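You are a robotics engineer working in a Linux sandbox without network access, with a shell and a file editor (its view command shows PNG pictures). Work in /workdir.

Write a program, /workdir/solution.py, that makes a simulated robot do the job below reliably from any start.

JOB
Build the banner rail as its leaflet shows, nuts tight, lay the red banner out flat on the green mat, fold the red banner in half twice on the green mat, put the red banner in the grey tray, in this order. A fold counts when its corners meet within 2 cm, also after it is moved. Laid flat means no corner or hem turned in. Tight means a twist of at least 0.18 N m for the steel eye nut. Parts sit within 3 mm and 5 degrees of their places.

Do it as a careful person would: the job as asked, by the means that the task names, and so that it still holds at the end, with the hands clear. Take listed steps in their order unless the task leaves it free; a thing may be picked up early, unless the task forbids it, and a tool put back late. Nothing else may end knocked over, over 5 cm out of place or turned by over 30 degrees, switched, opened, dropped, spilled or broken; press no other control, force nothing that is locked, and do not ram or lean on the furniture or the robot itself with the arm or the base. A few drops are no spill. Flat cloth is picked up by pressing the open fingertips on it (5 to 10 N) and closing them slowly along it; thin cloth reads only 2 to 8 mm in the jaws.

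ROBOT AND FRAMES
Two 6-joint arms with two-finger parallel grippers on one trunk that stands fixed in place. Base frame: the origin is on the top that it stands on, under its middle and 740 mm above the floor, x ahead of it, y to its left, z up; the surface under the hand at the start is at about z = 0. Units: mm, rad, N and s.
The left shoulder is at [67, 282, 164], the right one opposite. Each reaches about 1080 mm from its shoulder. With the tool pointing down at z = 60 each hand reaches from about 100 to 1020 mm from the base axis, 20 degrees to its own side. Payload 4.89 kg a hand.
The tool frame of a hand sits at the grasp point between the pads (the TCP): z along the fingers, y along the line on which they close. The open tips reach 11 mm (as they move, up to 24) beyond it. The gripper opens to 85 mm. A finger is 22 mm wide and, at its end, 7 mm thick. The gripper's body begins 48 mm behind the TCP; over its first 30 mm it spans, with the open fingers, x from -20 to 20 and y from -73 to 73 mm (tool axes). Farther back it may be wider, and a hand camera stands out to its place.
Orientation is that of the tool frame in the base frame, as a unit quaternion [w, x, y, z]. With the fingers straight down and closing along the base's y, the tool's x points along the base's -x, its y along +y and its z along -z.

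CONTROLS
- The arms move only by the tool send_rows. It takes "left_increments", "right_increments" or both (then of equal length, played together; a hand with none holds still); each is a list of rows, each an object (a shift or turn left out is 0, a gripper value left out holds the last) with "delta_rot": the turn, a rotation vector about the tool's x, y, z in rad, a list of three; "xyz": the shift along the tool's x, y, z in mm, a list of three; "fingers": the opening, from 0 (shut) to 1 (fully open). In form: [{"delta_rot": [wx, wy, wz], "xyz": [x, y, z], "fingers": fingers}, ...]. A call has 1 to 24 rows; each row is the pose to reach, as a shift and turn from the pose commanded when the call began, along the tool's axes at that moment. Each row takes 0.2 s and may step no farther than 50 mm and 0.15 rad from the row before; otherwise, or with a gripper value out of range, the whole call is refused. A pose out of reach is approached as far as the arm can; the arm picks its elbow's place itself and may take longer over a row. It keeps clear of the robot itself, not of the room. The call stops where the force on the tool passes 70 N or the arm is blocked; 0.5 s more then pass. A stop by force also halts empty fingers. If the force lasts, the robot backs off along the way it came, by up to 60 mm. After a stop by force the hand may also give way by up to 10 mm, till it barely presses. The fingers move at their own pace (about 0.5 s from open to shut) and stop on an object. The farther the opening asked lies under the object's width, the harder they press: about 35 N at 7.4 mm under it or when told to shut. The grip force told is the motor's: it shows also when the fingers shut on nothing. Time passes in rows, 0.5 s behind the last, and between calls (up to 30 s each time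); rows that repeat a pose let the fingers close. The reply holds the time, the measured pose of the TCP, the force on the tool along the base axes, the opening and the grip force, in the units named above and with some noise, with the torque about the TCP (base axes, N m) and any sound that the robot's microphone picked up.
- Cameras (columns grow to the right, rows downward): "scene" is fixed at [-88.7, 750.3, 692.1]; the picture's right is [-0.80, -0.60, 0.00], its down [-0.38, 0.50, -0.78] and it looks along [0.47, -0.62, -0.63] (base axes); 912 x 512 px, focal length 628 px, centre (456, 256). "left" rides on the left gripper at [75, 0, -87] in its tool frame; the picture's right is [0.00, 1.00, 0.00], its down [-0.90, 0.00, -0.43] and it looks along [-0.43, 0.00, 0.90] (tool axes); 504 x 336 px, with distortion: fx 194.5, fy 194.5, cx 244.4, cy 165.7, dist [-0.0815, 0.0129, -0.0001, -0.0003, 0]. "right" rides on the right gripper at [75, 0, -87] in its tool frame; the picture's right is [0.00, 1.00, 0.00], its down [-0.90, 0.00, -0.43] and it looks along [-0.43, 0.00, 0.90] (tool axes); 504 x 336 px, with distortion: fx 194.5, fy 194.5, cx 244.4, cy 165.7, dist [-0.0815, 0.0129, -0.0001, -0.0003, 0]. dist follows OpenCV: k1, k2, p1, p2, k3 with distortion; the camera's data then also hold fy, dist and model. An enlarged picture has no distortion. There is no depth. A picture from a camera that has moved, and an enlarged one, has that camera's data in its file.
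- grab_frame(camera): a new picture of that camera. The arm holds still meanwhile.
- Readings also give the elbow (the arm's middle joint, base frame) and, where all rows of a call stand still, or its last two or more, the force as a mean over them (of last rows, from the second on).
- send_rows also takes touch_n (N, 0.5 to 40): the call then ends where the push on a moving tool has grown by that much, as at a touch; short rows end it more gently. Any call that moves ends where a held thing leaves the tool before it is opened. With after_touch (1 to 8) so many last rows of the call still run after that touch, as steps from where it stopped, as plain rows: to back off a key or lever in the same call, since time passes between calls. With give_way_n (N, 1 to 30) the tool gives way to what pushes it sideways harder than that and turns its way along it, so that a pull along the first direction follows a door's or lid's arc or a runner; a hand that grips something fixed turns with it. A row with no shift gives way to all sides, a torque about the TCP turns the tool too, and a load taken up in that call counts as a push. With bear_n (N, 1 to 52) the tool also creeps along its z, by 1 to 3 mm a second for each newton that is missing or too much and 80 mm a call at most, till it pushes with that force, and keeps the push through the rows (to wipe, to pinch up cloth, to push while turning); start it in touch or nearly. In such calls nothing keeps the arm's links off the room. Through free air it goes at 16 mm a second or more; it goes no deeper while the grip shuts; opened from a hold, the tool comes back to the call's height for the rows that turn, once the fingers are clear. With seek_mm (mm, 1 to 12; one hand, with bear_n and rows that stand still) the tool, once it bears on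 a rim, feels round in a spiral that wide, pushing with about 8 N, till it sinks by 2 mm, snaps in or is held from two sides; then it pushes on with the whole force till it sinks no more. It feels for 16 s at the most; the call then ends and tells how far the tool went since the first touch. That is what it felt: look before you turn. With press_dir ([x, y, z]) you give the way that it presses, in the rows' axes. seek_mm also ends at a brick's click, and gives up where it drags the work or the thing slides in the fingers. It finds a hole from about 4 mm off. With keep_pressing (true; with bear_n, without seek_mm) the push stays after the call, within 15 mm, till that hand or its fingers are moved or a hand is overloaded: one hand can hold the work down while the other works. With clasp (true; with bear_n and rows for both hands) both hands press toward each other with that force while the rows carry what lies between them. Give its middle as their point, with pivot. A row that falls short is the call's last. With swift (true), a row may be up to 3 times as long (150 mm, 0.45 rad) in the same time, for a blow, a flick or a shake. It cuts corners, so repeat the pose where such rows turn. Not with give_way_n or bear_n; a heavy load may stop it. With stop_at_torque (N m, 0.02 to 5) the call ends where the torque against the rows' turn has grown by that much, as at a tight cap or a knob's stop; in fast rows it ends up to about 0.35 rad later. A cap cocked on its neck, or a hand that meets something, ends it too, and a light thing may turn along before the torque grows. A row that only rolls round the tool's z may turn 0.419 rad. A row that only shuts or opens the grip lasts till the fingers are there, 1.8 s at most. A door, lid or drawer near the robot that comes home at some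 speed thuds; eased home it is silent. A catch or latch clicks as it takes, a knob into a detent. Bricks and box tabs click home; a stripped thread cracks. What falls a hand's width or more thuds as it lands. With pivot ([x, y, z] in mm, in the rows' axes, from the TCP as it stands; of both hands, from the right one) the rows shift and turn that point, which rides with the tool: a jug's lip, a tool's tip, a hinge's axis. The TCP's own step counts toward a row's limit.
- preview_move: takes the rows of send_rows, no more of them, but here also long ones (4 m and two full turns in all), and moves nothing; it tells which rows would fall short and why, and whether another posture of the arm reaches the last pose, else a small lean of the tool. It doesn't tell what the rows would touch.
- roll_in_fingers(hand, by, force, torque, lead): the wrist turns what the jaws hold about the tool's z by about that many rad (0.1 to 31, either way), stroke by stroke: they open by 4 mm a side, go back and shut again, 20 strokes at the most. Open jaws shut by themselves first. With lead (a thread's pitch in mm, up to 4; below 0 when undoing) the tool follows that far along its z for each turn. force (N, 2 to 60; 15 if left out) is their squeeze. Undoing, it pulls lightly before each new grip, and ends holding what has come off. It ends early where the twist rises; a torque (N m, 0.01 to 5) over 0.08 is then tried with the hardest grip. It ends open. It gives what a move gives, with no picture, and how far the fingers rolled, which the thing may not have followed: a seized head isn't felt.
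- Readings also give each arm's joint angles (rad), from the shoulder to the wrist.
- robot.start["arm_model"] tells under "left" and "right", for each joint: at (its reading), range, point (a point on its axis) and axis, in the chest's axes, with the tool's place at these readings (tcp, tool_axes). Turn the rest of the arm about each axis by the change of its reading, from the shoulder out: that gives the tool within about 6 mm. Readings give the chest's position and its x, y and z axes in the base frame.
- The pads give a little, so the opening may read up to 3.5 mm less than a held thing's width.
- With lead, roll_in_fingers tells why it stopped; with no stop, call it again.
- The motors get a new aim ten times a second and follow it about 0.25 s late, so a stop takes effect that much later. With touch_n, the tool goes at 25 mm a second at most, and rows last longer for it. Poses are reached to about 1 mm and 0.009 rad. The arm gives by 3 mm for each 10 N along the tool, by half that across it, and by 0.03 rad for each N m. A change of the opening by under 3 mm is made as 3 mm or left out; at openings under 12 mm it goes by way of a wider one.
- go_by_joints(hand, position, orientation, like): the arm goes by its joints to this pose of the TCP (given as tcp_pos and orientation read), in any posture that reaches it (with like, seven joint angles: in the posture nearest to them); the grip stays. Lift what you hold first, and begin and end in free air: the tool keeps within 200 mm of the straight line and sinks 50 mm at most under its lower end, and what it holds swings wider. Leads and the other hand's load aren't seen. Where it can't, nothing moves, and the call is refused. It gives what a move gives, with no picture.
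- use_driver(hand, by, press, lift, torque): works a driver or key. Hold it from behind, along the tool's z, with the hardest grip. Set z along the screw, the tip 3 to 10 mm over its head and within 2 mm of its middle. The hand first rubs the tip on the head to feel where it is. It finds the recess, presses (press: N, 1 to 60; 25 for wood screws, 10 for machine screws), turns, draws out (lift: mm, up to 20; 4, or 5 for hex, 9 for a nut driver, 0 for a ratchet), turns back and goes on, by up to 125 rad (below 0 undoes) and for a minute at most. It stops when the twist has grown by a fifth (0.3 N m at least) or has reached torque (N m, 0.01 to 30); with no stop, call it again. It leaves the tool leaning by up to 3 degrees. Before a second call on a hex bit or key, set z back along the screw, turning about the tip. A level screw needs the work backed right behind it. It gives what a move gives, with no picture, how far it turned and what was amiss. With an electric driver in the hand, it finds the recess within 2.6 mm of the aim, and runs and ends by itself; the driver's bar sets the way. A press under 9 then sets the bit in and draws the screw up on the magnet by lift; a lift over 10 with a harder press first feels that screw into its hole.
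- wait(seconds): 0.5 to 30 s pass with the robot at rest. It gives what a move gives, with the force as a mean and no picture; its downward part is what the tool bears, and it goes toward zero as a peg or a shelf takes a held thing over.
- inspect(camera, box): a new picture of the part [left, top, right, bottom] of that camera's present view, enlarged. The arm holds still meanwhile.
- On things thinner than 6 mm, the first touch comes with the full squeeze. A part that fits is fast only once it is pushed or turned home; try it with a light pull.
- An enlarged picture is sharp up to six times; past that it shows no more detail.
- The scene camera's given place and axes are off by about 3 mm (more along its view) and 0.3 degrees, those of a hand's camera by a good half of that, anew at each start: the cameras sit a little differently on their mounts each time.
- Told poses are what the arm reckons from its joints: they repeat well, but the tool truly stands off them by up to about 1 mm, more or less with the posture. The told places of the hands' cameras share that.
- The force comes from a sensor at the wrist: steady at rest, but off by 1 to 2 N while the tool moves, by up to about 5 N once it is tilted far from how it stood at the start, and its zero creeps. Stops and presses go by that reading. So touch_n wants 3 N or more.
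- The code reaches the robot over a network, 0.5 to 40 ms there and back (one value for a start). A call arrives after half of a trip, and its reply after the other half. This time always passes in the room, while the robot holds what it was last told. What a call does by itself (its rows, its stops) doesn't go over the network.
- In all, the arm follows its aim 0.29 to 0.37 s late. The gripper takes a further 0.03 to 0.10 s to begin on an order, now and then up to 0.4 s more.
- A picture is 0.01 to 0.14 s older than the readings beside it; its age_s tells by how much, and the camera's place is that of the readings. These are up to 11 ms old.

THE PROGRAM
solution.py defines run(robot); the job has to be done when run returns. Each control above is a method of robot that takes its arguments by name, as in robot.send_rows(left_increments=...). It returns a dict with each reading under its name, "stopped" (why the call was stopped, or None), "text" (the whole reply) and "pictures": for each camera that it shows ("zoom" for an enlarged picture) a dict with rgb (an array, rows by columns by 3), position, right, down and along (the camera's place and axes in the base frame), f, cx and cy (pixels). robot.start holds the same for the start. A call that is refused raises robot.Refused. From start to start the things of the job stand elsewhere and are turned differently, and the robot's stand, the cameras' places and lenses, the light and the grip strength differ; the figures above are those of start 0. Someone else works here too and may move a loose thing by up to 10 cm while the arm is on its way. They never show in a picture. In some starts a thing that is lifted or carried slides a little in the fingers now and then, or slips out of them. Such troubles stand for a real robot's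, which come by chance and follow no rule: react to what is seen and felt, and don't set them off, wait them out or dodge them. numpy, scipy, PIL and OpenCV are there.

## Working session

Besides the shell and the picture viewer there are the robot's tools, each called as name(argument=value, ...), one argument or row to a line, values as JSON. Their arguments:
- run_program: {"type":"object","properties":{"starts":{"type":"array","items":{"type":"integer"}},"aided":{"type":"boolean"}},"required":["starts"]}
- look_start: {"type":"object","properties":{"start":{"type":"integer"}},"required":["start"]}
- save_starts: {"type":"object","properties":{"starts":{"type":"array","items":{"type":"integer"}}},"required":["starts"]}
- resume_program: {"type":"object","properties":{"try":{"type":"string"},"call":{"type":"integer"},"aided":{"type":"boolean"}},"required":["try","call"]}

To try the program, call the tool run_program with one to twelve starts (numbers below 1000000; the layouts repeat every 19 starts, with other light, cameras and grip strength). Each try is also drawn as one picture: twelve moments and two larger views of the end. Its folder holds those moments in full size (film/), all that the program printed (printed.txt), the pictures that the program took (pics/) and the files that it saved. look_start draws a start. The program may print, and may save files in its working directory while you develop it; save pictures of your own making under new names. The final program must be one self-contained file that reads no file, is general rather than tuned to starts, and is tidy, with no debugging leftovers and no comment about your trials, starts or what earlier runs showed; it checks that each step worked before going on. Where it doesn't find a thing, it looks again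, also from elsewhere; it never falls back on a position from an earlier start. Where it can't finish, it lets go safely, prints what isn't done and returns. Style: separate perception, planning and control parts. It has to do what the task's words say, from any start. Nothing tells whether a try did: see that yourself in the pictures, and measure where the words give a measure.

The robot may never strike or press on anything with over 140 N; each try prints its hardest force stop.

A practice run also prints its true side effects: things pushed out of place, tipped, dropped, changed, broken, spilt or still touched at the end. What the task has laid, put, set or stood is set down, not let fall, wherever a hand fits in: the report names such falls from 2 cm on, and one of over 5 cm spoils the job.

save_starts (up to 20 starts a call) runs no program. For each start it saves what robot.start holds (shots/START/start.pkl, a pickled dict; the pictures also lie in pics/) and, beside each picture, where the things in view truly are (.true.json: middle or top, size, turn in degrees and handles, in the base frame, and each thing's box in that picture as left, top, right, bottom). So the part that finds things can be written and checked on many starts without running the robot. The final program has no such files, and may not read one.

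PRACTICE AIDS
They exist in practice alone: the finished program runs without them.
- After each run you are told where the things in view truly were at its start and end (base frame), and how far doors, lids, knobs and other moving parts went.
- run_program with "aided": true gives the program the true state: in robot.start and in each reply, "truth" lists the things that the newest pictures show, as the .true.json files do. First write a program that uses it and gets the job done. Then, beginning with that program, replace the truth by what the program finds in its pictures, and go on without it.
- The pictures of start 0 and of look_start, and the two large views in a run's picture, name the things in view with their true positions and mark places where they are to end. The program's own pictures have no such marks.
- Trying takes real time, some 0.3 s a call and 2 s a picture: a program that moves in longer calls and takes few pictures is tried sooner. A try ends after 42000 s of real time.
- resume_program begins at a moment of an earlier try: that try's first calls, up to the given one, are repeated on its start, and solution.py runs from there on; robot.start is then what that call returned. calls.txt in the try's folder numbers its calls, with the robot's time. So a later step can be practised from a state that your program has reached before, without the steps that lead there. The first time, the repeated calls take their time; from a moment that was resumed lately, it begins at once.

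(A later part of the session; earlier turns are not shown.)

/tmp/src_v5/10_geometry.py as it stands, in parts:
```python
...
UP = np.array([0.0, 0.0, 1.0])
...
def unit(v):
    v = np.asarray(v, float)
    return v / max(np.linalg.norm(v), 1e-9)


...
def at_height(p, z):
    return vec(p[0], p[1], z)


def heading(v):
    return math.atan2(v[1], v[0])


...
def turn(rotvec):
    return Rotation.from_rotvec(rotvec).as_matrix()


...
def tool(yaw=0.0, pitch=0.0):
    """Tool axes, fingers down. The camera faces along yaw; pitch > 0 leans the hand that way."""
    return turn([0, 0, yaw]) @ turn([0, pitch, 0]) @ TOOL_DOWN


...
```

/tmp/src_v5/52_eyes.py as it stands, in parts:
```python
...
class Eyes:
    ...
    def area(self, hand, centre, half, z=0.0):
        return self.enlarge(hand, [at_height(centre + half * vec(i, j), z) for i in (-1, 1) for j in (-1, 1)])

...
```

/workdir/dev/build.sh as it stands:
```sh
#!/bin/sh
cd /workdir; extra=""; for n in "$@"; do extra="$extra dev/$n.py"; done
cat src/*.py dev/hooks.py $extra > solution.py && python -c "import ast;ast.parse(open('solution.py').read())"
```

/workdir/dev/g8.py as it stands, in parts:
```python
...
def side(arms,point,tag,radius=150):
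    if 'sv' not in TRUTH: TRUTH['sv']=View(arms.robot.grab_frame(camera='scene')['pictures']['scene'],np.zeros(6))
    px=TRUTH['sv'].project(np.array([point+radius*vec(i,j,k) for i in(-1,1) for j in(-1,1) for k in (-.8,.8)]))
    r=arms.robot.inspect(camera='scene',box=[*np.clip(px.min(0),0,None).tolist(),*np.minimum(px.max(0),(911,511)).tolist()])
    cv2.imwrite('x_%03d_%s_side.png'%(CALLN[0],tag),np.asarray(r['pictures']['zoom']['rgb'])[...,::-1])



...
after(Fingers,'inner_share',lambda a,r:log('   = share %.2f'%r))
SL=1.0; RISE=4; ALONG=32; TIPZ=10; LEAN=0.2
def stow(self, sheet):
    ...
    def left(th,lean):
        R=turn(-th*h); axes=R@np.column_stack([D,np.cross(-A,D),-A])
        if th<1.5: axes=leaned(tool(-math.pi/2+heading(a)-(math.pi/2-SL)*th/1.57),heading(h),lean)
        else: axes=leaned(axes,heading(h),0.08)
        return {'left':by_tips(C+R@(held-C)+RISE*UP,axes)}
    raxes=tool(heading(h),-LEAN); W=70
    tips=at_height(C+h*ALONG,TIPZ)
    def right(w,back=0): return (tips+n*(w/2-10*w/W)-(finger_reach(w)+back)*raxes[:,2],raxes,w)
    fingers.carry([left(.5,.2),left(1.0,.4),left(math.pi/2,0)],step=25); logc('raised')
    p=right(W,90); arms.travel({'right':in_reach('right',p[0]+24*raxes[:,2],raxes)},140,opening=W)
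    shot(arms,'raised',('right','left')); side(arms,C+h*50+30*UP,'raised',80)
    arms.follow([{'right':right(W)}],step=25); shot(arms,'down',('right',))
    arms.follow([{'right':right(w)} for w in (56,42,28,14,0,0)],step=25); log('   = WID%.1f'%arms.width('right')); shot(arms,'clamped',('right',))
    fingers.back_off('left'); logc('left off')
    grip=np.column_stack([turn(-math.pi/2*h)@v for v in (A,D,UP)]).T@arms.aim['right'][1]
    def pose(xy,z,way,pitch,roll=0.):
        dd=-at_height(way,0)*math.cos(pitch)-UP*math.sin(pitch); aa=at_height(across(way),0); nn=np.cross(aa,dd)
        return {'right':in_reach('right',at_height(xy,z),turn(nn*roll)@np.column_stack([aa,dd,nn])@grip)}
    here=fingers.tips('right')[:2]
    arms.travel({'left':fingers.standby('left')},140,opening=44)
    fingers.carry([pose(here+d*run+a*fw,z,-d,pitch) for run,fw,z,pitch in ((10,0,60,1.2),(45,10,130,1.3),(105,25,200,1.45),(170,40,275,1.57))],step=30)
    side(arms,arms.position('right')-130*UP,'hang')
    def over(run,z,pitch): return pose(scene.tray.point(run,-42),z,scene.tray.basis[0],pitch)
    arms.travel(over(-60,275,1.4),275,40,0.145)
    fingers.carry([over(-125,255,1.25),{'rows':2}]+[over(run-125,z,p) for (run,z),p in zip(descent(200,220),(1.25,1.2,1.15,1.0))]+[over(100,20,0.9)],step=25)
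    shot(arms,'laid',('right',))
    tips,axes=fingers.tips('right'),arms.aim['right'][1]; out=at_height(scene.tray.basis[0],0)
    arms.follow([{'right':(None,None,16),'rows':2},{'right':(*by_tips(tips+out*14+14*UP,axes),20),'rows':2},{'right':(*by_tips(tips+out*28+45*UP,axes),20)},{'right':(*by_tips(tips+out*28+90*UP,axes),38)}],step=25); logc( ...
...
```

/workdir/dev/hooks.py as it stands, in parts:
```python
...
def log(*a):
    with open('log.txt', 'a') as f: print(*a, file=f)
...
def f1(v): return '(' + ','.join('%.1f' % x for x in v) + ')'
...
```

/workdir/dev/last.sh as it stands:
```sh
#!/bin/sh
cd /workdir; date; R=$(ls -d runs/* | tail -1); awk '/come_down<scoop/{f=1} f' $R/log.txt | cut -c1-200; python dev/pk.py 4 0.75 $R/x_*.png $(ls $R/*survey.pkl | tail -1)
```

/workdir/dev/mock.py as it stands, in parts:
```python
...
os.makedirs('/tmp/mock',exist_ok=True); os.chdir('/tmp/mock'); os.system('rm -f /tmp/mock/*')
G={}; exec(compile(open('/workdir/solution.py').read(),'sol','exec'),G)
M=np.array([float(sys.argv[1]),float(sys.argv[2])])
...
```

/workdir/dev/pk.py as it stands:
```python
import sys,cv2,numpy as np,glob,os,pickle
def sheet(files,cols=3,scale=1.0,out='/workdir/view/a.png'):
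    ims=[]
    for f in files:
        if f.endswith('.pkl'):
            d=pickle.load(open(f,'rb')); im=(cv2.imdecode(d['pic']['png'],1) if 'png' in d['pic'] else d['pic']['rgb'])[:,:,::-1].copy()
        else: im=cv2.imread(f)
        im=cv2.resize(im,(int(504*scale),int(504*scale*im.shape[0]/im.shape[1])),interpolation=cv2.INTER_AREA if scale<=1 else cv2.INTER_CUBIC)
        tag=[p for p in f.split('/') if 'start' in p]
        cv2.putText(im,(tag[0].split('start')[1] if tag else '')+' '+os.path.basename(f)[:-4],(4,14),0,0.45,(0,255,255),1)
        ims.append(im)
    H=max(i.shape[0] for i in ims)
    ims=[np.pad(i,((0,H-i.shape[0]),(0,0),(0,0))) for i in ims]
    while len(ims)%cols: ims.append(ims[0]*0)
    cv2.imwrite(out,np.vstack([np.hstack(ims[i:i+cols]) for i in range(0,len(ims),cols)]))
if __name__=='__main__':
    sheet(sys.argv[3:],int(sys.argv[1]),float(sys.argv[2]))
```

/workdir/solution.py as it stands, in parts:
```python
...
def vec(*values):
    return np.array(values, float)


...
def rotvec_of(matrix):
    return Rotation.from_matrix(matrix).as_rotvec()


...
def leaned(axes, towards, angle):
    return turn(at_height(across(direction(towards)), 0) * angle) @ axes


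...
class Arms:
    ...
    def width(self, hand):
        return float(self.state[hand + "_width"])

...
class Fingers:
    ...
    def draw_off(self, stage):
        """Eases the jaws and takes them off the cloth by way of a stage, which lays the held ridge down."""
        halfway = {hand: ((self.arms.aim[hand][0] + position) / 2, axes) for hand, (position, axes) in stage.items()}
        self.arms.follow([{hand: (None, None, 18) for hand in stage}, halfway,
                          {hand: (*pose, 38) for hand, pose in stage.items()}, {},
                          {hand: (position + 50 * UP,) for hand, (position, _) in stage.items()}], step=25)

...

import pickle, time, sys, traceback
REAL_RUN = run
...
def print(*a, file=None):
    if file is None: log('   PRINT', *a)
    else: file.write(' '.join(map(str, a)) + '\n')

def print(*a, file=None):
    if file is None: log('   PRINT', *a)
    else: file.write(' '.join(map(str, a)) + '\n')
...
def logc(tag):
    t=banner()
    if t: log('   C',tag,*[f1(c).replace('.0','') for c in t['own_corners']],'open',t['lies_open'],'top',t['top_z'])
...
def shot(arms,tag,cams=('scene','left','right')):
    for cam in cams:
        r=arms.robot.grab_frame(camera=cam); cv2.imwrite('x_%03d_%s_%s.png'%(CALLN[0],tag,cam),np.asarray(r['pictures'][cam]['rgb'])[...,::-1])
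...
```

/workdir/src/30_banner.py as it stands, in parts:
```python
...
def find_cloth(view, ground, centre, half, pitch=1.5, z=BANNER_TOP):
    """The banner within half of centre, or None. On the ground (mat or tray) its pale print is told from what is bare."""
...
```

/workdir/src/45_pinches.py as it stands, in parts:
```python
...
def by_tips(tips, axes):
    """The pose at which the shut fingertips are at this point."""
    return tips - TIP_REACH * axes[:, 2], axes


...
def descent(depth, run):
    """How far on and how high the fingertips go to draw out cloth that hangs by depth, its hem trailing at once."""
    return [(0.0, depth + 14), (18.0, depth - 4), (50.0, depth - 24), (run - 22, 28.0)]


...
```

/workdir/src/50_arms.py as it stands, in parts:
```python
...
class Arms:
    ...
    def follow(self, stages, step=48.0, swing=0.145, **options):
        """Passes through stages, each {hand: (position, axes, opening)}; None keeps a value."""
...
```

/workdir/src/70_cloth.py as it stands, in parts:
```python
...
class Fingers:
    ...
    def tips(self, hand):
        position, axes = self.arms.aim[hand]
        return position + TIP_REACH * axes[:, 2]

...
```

View /workdir/view/a.png

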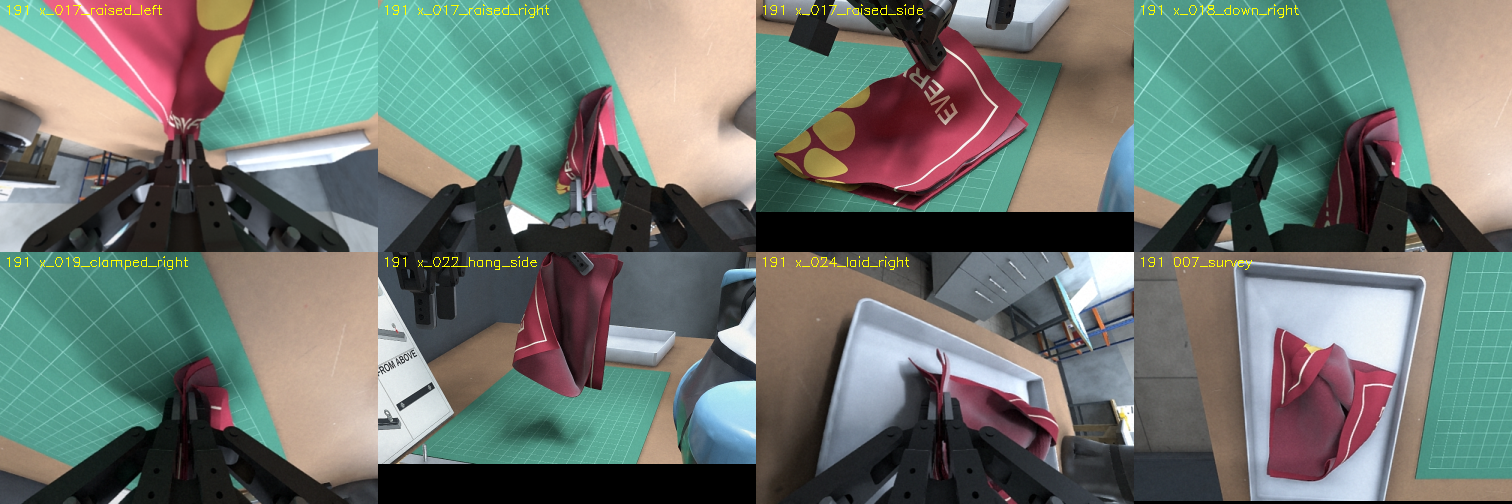

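```bash
cd /workdir; python - <<'EOF'
s=open('/workdir/dev/g8.py').read()
s=s.replace("return {'left':by_tips(C+R@(held-C)+RISE*UP,axes)}","return {'left':by_tips(C+R@(held-C)+RISE*UP+n*OUT*th/1.57,axes)}")
s=s.replace("SL=1.0; RISE=4; ALONG=32; TIPZ=10; LEAN=0.2","SL=1.0; RISE=8; ALONG=30; TIPZ=11; LEAN=0.2; OUT=35")
s=s.replace("def right(w,back=0): return (tips+n*(w/2-10*w/W)-","def right(w,back=0): return (tips+n*4-")
s=s.replace("""    arms.follow([{'right':right(W)}],step=25)""","""    near=find_cloth(self.eyes.area('right',C[:2],60,8),scene.mat,C[:2],60,1.0,8); corner=near.outline[np.argmin(near.outline@h[:2])]
    h0=h; h=at_height(unit(fingers.tips('left')[:2]-corner),0); n=np.cross(h,UP); raxes=tool(heading(h),-LEAN); tips=at_height(corner+h[:2]*ALONG,TIPZ); log('   corner',f1(corner),f1(h))
    arms.follow([{'right':right(W,70)},{'right':right(W)}],step=25)""")
s=s.replace("grip=np.column_stack([turn(-math.pi/2*h)@v","grip=np.column_stack([turn(UP*(heading(h)-heading(h0)))@turn(-math.pi/2*h0)@v")
s=s.replace("zip(descent(200,220),(1.25,1.2,1.15,1.0))]+[over(100,20,0.9)]","zip(descent(200,215),(1.25,1.2,1.2,1.2))]+[over(92,22,1.2)]")
open('/workdir/dev/g8.py','w').write(s)
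EOF
dev/build.sh f2 g8
```

```text
(no output)
```

resume_program(
  try="039_start191",
  call=72,
  aided=true,
)

```text
start 191: the program ran to its end; ended at 183 s after 36 calls; force stops 0; side effects: none; picture: runs/047_start191/film.png
truly, at the start (base frame, mm): black clamp strip middle [274.0, 326.0, 5.0], turned 2.0 degrees; white nylon spacer middle [481.0, 351.0, 5.0], turned 51.0 degrees; white nylon spacer middle [385.0, 391.0, 5.0], turned -67.0 degrees; steel eye nut middle [201.0, 441.0, 8.0], turned -91.0 degrees; steel eye nut middle [267.0, 393.0, 8.0], turned -107.0 degrees; red banner middle [366.0, -69.0, 24.0], its own corners [[283.0, -182.0, 4.0], [388.0, -138.0, 4.0], [530.0, -93.0, 4.0], [363.0, -4.0, 37.0]], 23% lying open; green mat top [372.0, -100.0, 3.0], turned -90.0 degrees; banner rail leaflet middle [648.0, 215.0, 133.0], turned -91.0 degrees; banner rail middle [372.0, 235.0, 29.0], turned 0.0 degrees
truly, at the end (base frame, mm): black clamp strip middle [274.0, 326.0, 5.0], turned 2.0 degrees; white nylon spacer middle [481.0, 351.0, 5.0], turned 51.0 degrees; white nylon spacer middle [385.0, 391.0, 5.0], turned -67.0 degrees; steel eye nut middle [201.0, 441.0, 8.0], turned -91.0 degrees; steel eye nut middle [267.0, 393.0, 8.0], turned -107.0 degrees; red banner middle [408.0, -548.0, 8.0], its own corners [[529.0, -570.0, 9.0], [511.0, -613.0, 5.0], [520.0, -601.0, 6.0], [515.0, -595.0, 8.0]], 28% lying open; green mat top [372.0, -100.0, 3.0], turned -90.0 degrees; grey tray top [387.0, -535.0, 4.0], turned -96.0 degrees; banner rail middle [372.0, 235.0, 29.0], turned 0.0 degrees; grey tray middle [387.0, -535.0, 18.0], turned -96.0 degrees; banner rail leaflet middle [648.0, 215.0, 133.0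], turned -91.0 degrees
```

```bash
/workdir/dev/last.sh | uniq | tail -38 | cut -c1-130
```

```text
   = share 0.45
14 146.0 scoop<stow bear_n=13 l(351.2,-147.6,29.8) F(2.7,0.9,10.3) T0.05 j-0.75 w4.4 
   C v (263,-202,9) (254,-193,4) (250,-195,6) (251,-191,7) open 0.24 top 28.0
15 147.1 rise<scoop  l(350.8,-147.1,41.0) F(0.2,0.2,0.2) T0.03 j-0.75 w3.9 
   C v (264,-203,9) (252,-193,4) (249,-194,6) (249,-191,7) open 0.24 top 39.0
   = WID3.9
16 149.2 carry<stow  l(327.4,-118.5,100.3) F(-0.2,1.1,-0.8) T0.15 j-1.49 w3.9 
   C v (252,-196,49) (250,-199,5) (245,-197,24) (247,-194,25) open 0.19 top 113.0
   C raised (252,-196,49) (250,-199,5) (245,-197,24) (247,-194,25) open 0.19 top 113.0
17 151.2 stow<go  r(256.9,-171.0,114.8) F(1.4,0.3,0.6) T0.04 j-0.61 w70.7 
   C v (252,-196,49) (250,-199,5) (246,-197,23) (247,-194,24) open 0.19 top 113.0
18   pic 007_stow
   corner (252.1,-195.8) (0.7,0.7,0.0)
19 153.0 stow<go  r(274.3,-179.4,25.8) F(0.2,-0.5,-0.1) T0.02 j-0.42 w70.7 
   C v (252,-196,48) (250,-199,5) (246,-197,23) (247,-193,24) open 0.19 top 113.0
20 160.2 stow<go  r(272.8,-180.7,33.9) F(-0.2,-0.8,0.7) T0.01 j-0.43 w5.2 
   C v (254,-197,50) (253,-202,9) (256,-203,23) (255,-197,28) open 0.18 top 113.0
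   = WID5.2
   C laid (254,-197,50) (253,-202,9) (256,-203,23) (255,-197,28) open 0.18 top 113.0
21 162.1 back_off<stow  l(341.4,-95.4,180.7) F(0.0,1.6,-0.4) T0.12 j-1.56 w38.0 
   C v (254,-197,50) (253,-202,9) (256,-202,23) (255,-197,28) open 0.21 top 80.0
   C left off (254,-197,50) (253,-202,9) (256,-202,23) (255,-197,28) open 0.21 top 80.0
22 164.6 stow<go  l(401.6,339.8,280.1) F(-0.1,0.1,-0.4) T0.02 j-0.16 w43.9 
   C v (254,-197,50) (253,-202,9) (256,-202,23) (255,-197,28) open 0.21 top 80.0
23 169.3 carry<stow  r(332.2,-7.1,291.3) F(-1.6,1.7,-0.5) T0.14 j0.38 w5.2 
   C v (333,-6,320) (290,-10,298) (305,-6,310) (314,-6,308) open 0.08 top 320.0
24 173.2 stow<go  r(328.7,-551.8,291.1) F(0.0,0.2,0.4) T-0.04 j-1.87 w5.2 
   C v (332,-553,320) (326,-593,297) (329,-580,309) (328,-571,307) open 0.08 top 320.0
25 178.0 carry<stow  r(484.3,-568.5,37.6) F(-0.1,-0.3,1.2) T-0.06 j-1.75 w5.2 
   C v (493,-570,65) (485,-610,42) (488,-598,55) (487,-589,53) open 0.25 top 65.0
26 180.5 stow<go  r(511.7,-571.5,127.9) F(-0.2,0.2,-0.9) T-0.02 j-1.75 w38.5 
   C v (529,-570,9) (511,-613,5) (520,-601,6) (515,-595,8) open 0.28 top 26.0
   C off (529,-570,9) (511,-613,5) (520,-601,6) (515,-595,8) open 0.28 top 26.0
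27 182.8 look_over<survey  l(401.5,339.4,280.0) F(0.5,0.0,-0.8) T0.00 j-0.16 w43.9 r(438.6,-533.4,300.3) F(0.3,-0.3,0.1) T-0.02 j-
28   pic 008_survey
   C tray (529,-570,9) (511,-613,5) (520,-601,6) (515,-595,8) open 0.28 top 26.0
   = END/S47
real 561.7379591464996
```

View /workdir/view/a.png

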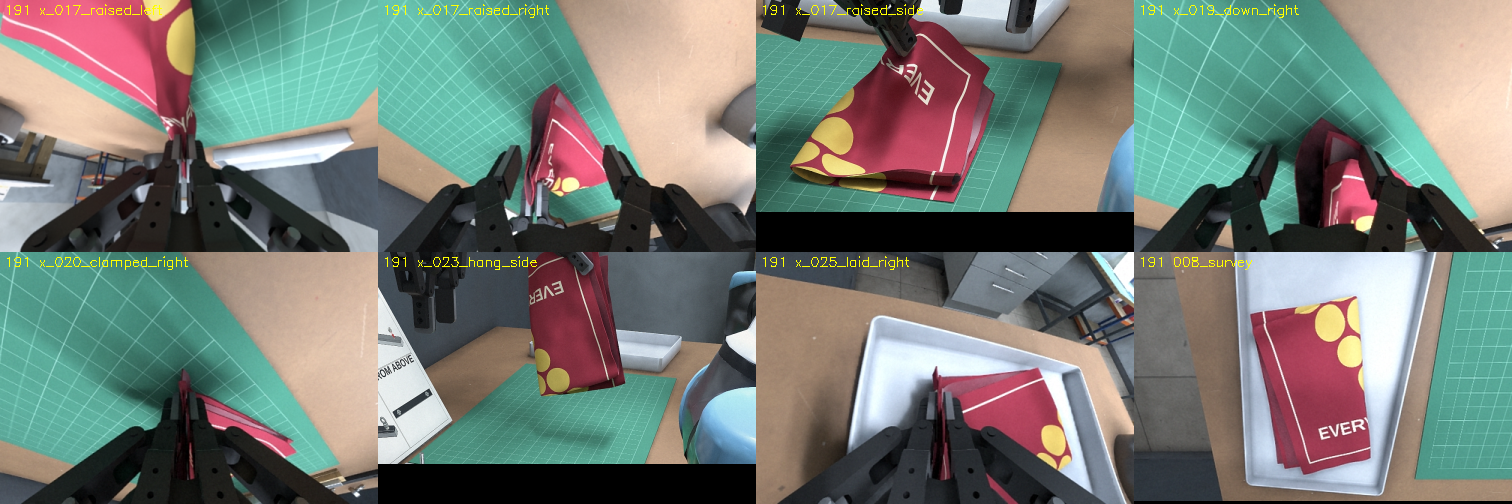

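```bash
cd /workdir; awk '/^12 /{f=1} /^19 /{f=0} f' runs/044_start191/log.txt | cut -c1-130; R=runs/044_start191; python dev/pk.py 2 1.4 $R/x_014_w15_right.png $R/x_016_scoop_right.png runs/047_start191/x_017_raised_side.png runs/046_start191/x_017_raised_side.png
```

```text
12 141.4 press<scoop bear_n=18 r(317.8,-155.9,23.7) F(-2.4,-2.0,12.7) T-0.05 j0.43 w56.7 
   C v (257,-180,9) (249,-173,4) (246,-174,6) (248,-169,7) open 0.26 top 22.0
   = share 0.17
13 142.9 scoop<stow bear_n=18 r(317.8,-156.1,23.7) F(-1.4,-2.7,17.5) T-0.04 j0.43 w56.4 
   C v (257,-180,9) (249,-173,4) (246,-174,6) (248,-169,7) open 0.26 top 22.0
   = share 0.36
14 145.0 scoop<stow bear_n=18 r(318.9,-137.0,28.6) F(-2.8,-3.6,17.9) T0.00 j0.43 w14.3 
   C v (281,-165,42) (265,-171,4) (268,-172,5) (266,-169,7) open 0.23 top 44.0
15 146.5 scoop<stow  r(319.0,-136.4,35.0) F(0.1,0.3,1.5) T0.01 j0.42 w3.9 
   C v (262,-149,18) (265,-171,4) (272,-169,5) (268,-166,7) open 0.23 top 56.0
16 148.6 rise<scoop  r(319.7,-136.1,61.5) F(0.1,0.0,-0.6) T-0.03 j0.42 w3.6 
   C v (258,-153,47) (273,-178,4) (279,-169,16) (270,-166,30) open 0.23 top 82.0
   = WID3.6
17 151.7 carry<stow  r(325.0,37.7,284.8) F(1.0,0.3,0.1) T-0.03 j0.83 w3.6 
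   C v (262,22,268) (346,-5,190) (286,-3,247) (274,11,244) open 0.09 top 306.0
18 155.8 stow<go  r(331.9,-530.2,284.7) F(-0.5,-0.1,-0.4) T-0.06 j-2.26 w3.6 
   C v (337,-596,265) (374,-512,189) (368,-565,241) (354,-578,240) open 0.09 top 307.0
```

View /workdir/view/a.png

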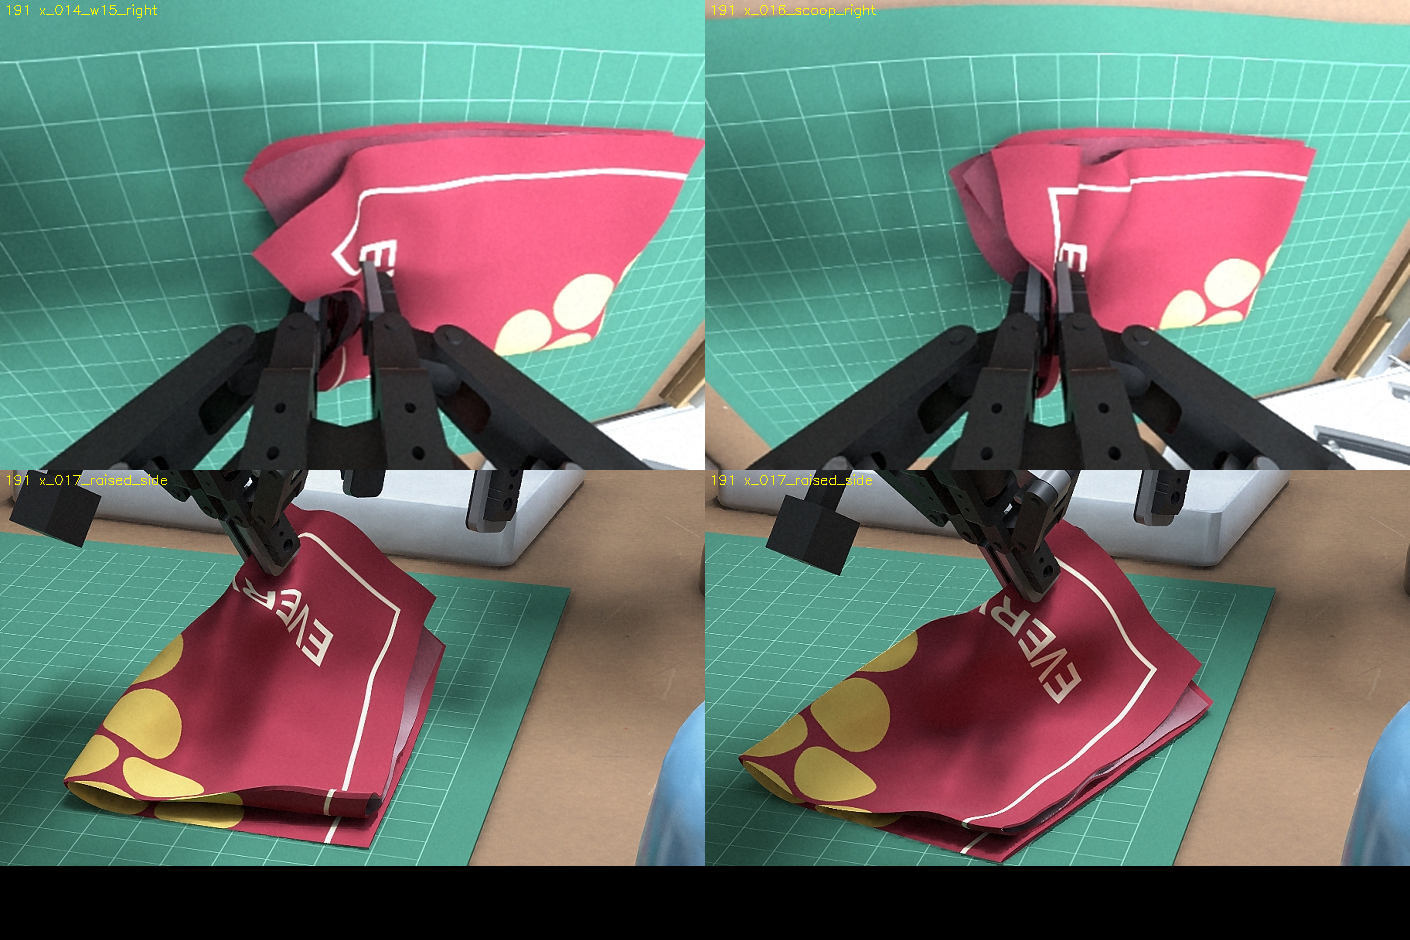

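```bash
cd /workdir; cp dev/g8.py dev/g8_047.py; python - <<'EOF'
s=open('/workdir/dev/g8.py').read()
i=s.index("    arms.follow([{'right':right(W,70)}"); j=s.index("    def pose(xy")
s=s[:i]+'''    arms.follow([{'right':right(W,70)},{'right':right(W)},{'right':right(50)},{'right':right(LOOSE)}],step=25); shot(arms,'astride',('right',))
    base=at_height(corner,0); start=fingers.tips('left'); lax=arms.aim['left'][1]; r0=fingers.tips('right')
    rend=base+A*33+D*30+9*UP; lend=base+A*99+D*32+15*UP
    lax1=leaned(tool(heading(a)-math.pi/2),heading(a),0.75); rax1=tool(heading(a),-LEAN)
    def mix(r,r1,k): return r@turn(rotvec_of(r.T@r1)*k)
    st=[{'left':by_tips(start+(lend-start)*k+bow*unit(A+UP),mix(lax,lax1,k)),'right':by_tips(r0+(rend-r0)*k,mix(raxes,rax1,k))} for k,bow in ((.25,7),(.5,10),(.75,7),(1,0))]
    arms.follow(st+[{}],step=15,swing=0.1); logc('laid back'); shot(arms,'back',('right',)); side(arms,base+A*50+20*UP,'back',80)
    arms.follow([{'right':(None,None,w)} for w in (12,0,0)]); log('   = WID%.1f'%arms.width('right'))
    p,r=arms.aim['left']; fingers.draw_off({'left':(p+A*30+16*UP,r)}); logc('left off'); shot(arms,'clamped',('right',))
    grip=np.column_stack([turn(-math.pi/2*A*-1)@v for v in (A,D,UP)]).T@arms.aim['right'][1]; log(grip.round(2).tolist())
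'''+s[j:]
s=s.replace("LEAN=0.2; OUT=35","LEAN=0.2; OUT=30; LOOSE=24").replace("RISE=8","RISE=2")
s=s.replace("turn(-math.pi/2*A*-1)","turn(-math.pi/2*A)")
s=s.replace("shot(arms,'raised',('right','left')); ","")
open('/workdir/dev/g8.py','w').write(s)
EOF
dev/build.sh f2 g8; python - <<'EOF'
src=open('/workdir/solution.py').read(); g={}; exec(src[:src.index('import pickle, time')],g); globals().update(g)
A,D=vec(1,0,0),vec(0,1,0); print(np.column_stack([turn(-math.pi/2*A)@v for v in (A,D,UP)]).round(2))
EOF
```

```text
[[ 1.  0.  0.]
 [ 0.  0.  1.]
 [ 0. -1.  0.]]
```

resume_program(
  try="039_start191",
  call=72,
  aided=true,
)

```text
start 191: the program ran to its end; ended at 182 s after 37 calls; force stops 0; side effects: none; picture: runs/048_start191/film.png
truly, at the start (base frame, mm): black clamp strip middle [274.0, 326.0, 5.0], turned 2.0 degrees; white nylon spacer middle [481.0, 351.0, 5.0], turned 51.0 degrees; white nylon spacer middle [385.0, 391.0, 5.0], turned -67.0 degrees; steel eye nut middle [201.0, 441.0, 8.0], turned -91.0 degrees; steel eye nut middle [267.0, 393.0, 8.0], turned -107.0 degrees; red banner middle [366.0, -69.0, 24.0], its own corners [[283.0, -182.0, 4.0], [388.0, -138.0, 4.0], [530.0, -93.0, 4.0], [363.0, -4.0, 37.0]], 23% lying open; green mat top [372.0, -100.0, 3.0], turned -90.0 degrees; banner rail leaflet middle [648.0, 215.0, 133.0], turned -91.0 degrees; banner rail middle [372.0, 235.0, 29.0], turned 0.0 degrees
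truly, at the end (base frame, mm): black clamp strip middle [274.0, 326.0, 5.0], turned 2.0 degrees; white nylon spacer middle [481.0, 351.0, 5.0], turned 51.0 degrees; white nylon spacer middle [385.0, 391.0, 5.0], turned -67.0 degrees; steel eye nut middle [201.0, 441.0, 8.0], turned -91.0 degrees; steel eye nut middle [267.0, 393.0, 8.0], turned -107.0 degrees; red banner middle [400.0, -547.0, 13.0], its own corners [[514.0, -589.0, 29.0], [472.0, -607.0, 12.0], [497.0, -611.0, 18.0], [495.0, -609.0, 20.0]], 25% lying open; green mat top [372.0, -100.0, 3.0], turned -90.0 degrees; grey tray top [387.0, -535.0, 4.0], turned -96.0 degrees; banner rail middle [372.0, 235.0, 29.0], turned 0.0 degrees; grey tray middle [387.0, -535.0, 18.0], turned -96.0 degrees; banner rail leaflet middle [648.0, 215.0, 133.0], turned -91.0 degrees
```

```bash
/workdir/dev/last.sh | uniq | tail -42 | cut -c1-170
```

```text
   = share 0.42
14 146.3 scoop<stow bear_n=13 l(351.6,-148.4,29.6) F(3.3,0.5,11.0) T0.05 j-0.75 w4.7 
   C v (264,-205,9) (256,-198,4) (253,-199,6) (252,-195,7) open 0.24 top 27.0
15 148.1 rise<scoop  l(350.6,-148.1,41.2) F(0.7,-0.2,-0.1) T0.03 j-0.75 w3.9 
   C v (260,-204,11) (249,-195,4) (246,-196,6) (245,-192,7) open 0.24 top 40.0
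   = WID3.9
16 150.1 carry<stow  l(323.3,-116.3,94.7) F(-0.3,0.9,-0.9) T0.15 j-1.49 w3.6 
   C v (251,-197,42) (244,-195,4) (245,-196,6) (244,-192,8) open 0.2 top 106.0
   C raised (251,-197,42) (244,-195,4) (245,-196,6) (244,-192,8) open 0.2 top 106.0
17 152.2 stow<go  r(256.3,-171.7,114.8) F(-0.5,0.2,-1.2) T-0.02 j-0.61 w70.7 
   C v (250,-197,42) (244,-195,4) (245,-197,6) (244,-192,7) open 0.2 top 106.0
18   pic 007_stow
   corner (246.5,-194.0) (0.7,0.7,0.0)
19 154.4 stow<go  r(267.8,-179.2,33.0) F(0.3,0.5,-0.2) T-0.02 j-0.39 w24.4 
   C v (261,-202,37) (253,-201,4) (254,-204,5) (255,-199,7) open 0.2 top 106.0
20 157.7 stow<go  l(361.8,-161.7,34.5) F(0.3,0.8,8.5) T0.06 j-1.01 w3.6 r(274.4,-163.9,32.5) F(0.2,-1.1,0.7) T0.03 j0.53 w24.4 
   C v (270,-171,43) (247,-179,4) (251,-177,20) (254,-167,20) open 0.22 top 43.0
   C laid back (270,-171,43) (247,-179,4) (251,-177,20) (254,-167,20) open 0.22 top 43.0
21 160.1 stow<go  r(274.4,-163.9,32.5) F(0.6,-0.9,1.8) T0.03 j0.52 w3.9 
   C v (273,-163,42) (247,-162,4) (254,-164,22) (257,-162,23) open 0.21 top 43.0
   = WID3.9
   C laid (273,-163,42) (247,-162,4) (254,-164,22) (257,-162,23) open 0.21 top 43.0
22 163.0 draw_off<stow  l(391.1,-161.4,98.3) F(0.8,0.2,1.4) T0.07 j-1.02 w37.7 
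   C v (272,-164,43) (247,-162,4) (253,-164,22) (257,-162,23) open 0.23 top 45.0
   C left off (272,-164,43) (247,-162,4) (253,-164,22) (257,-162,23) open 0.23 top 45.0
[[-0.98, -0.0, 0.2], [0.2, 0.0, 0.98], [-0.0, 1.0, 0.0]]
23 165.3 stow<go  l(401.7,339.9,279.6) F(-0.1,0.0,-0.6) T0.00 j-0.17 w44.7 
   C v (272,-163,43) (247,-161,4) (253,-164,22) (257,-162,23) open 0.23 top 46.0
24 168.5 carry<stow  r(314.1,5.5,298.5) F(0.3,-1.0,0.3) T-0.01 j0.81 w3.9 
   C v (312,5,309) (292,-6,257) (292,5,287) (296,7,289) open 0.1 top 311.0
25 172.8 stow<go  r(327.6,-573.8,298.2) F(-0.7,0.3,0.0) T-0.07 j-2.42 w3.9 
   C v (330,-577,308) (336,-593,255) (324,-596,287) (322,-592,289) open 0.1 top 310.0
26 177.7 carry<stow  r(484.5,-590.8,44.3) F(-1.1,1.0,-0.5) T0.00 j-2.09 w3.9 
   C v (488,-594,54) (474,-611,9) (478,-613,34) (477,-609,36) open 0.24 top 56.0
27 180.2 stow<go  r(511.5,-594.1,134.3) F(-0.8,0.3,-0.6) T-0.02 j-2.07 w38.0 
   C v (514,-589,29) (472,-607,12) (497,-611,18) (495,-609,20) open 0.25 top 40.0
   C off (514,-589,29) (472,-607,12) (497,-611,18) (495,-609,20) open 0.25 top 40.0
28 182.1 look_over<survey  l(402.1,339.4,279.8) F(0.0,-0.1,-0.5) T0.01 j-0.16 w44.7 r(438.9,-533.5,300.3) F(0.4,-0.3,0.3) T-0.01 j-0.63 w43.9 
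29   pic 008_survey
   C tray (514,-589,29) (472,-607,12) (497,-611,18) (495,-609,20) open 0.25 top 40.0
   = END/S49
real 590.3204579353333
```

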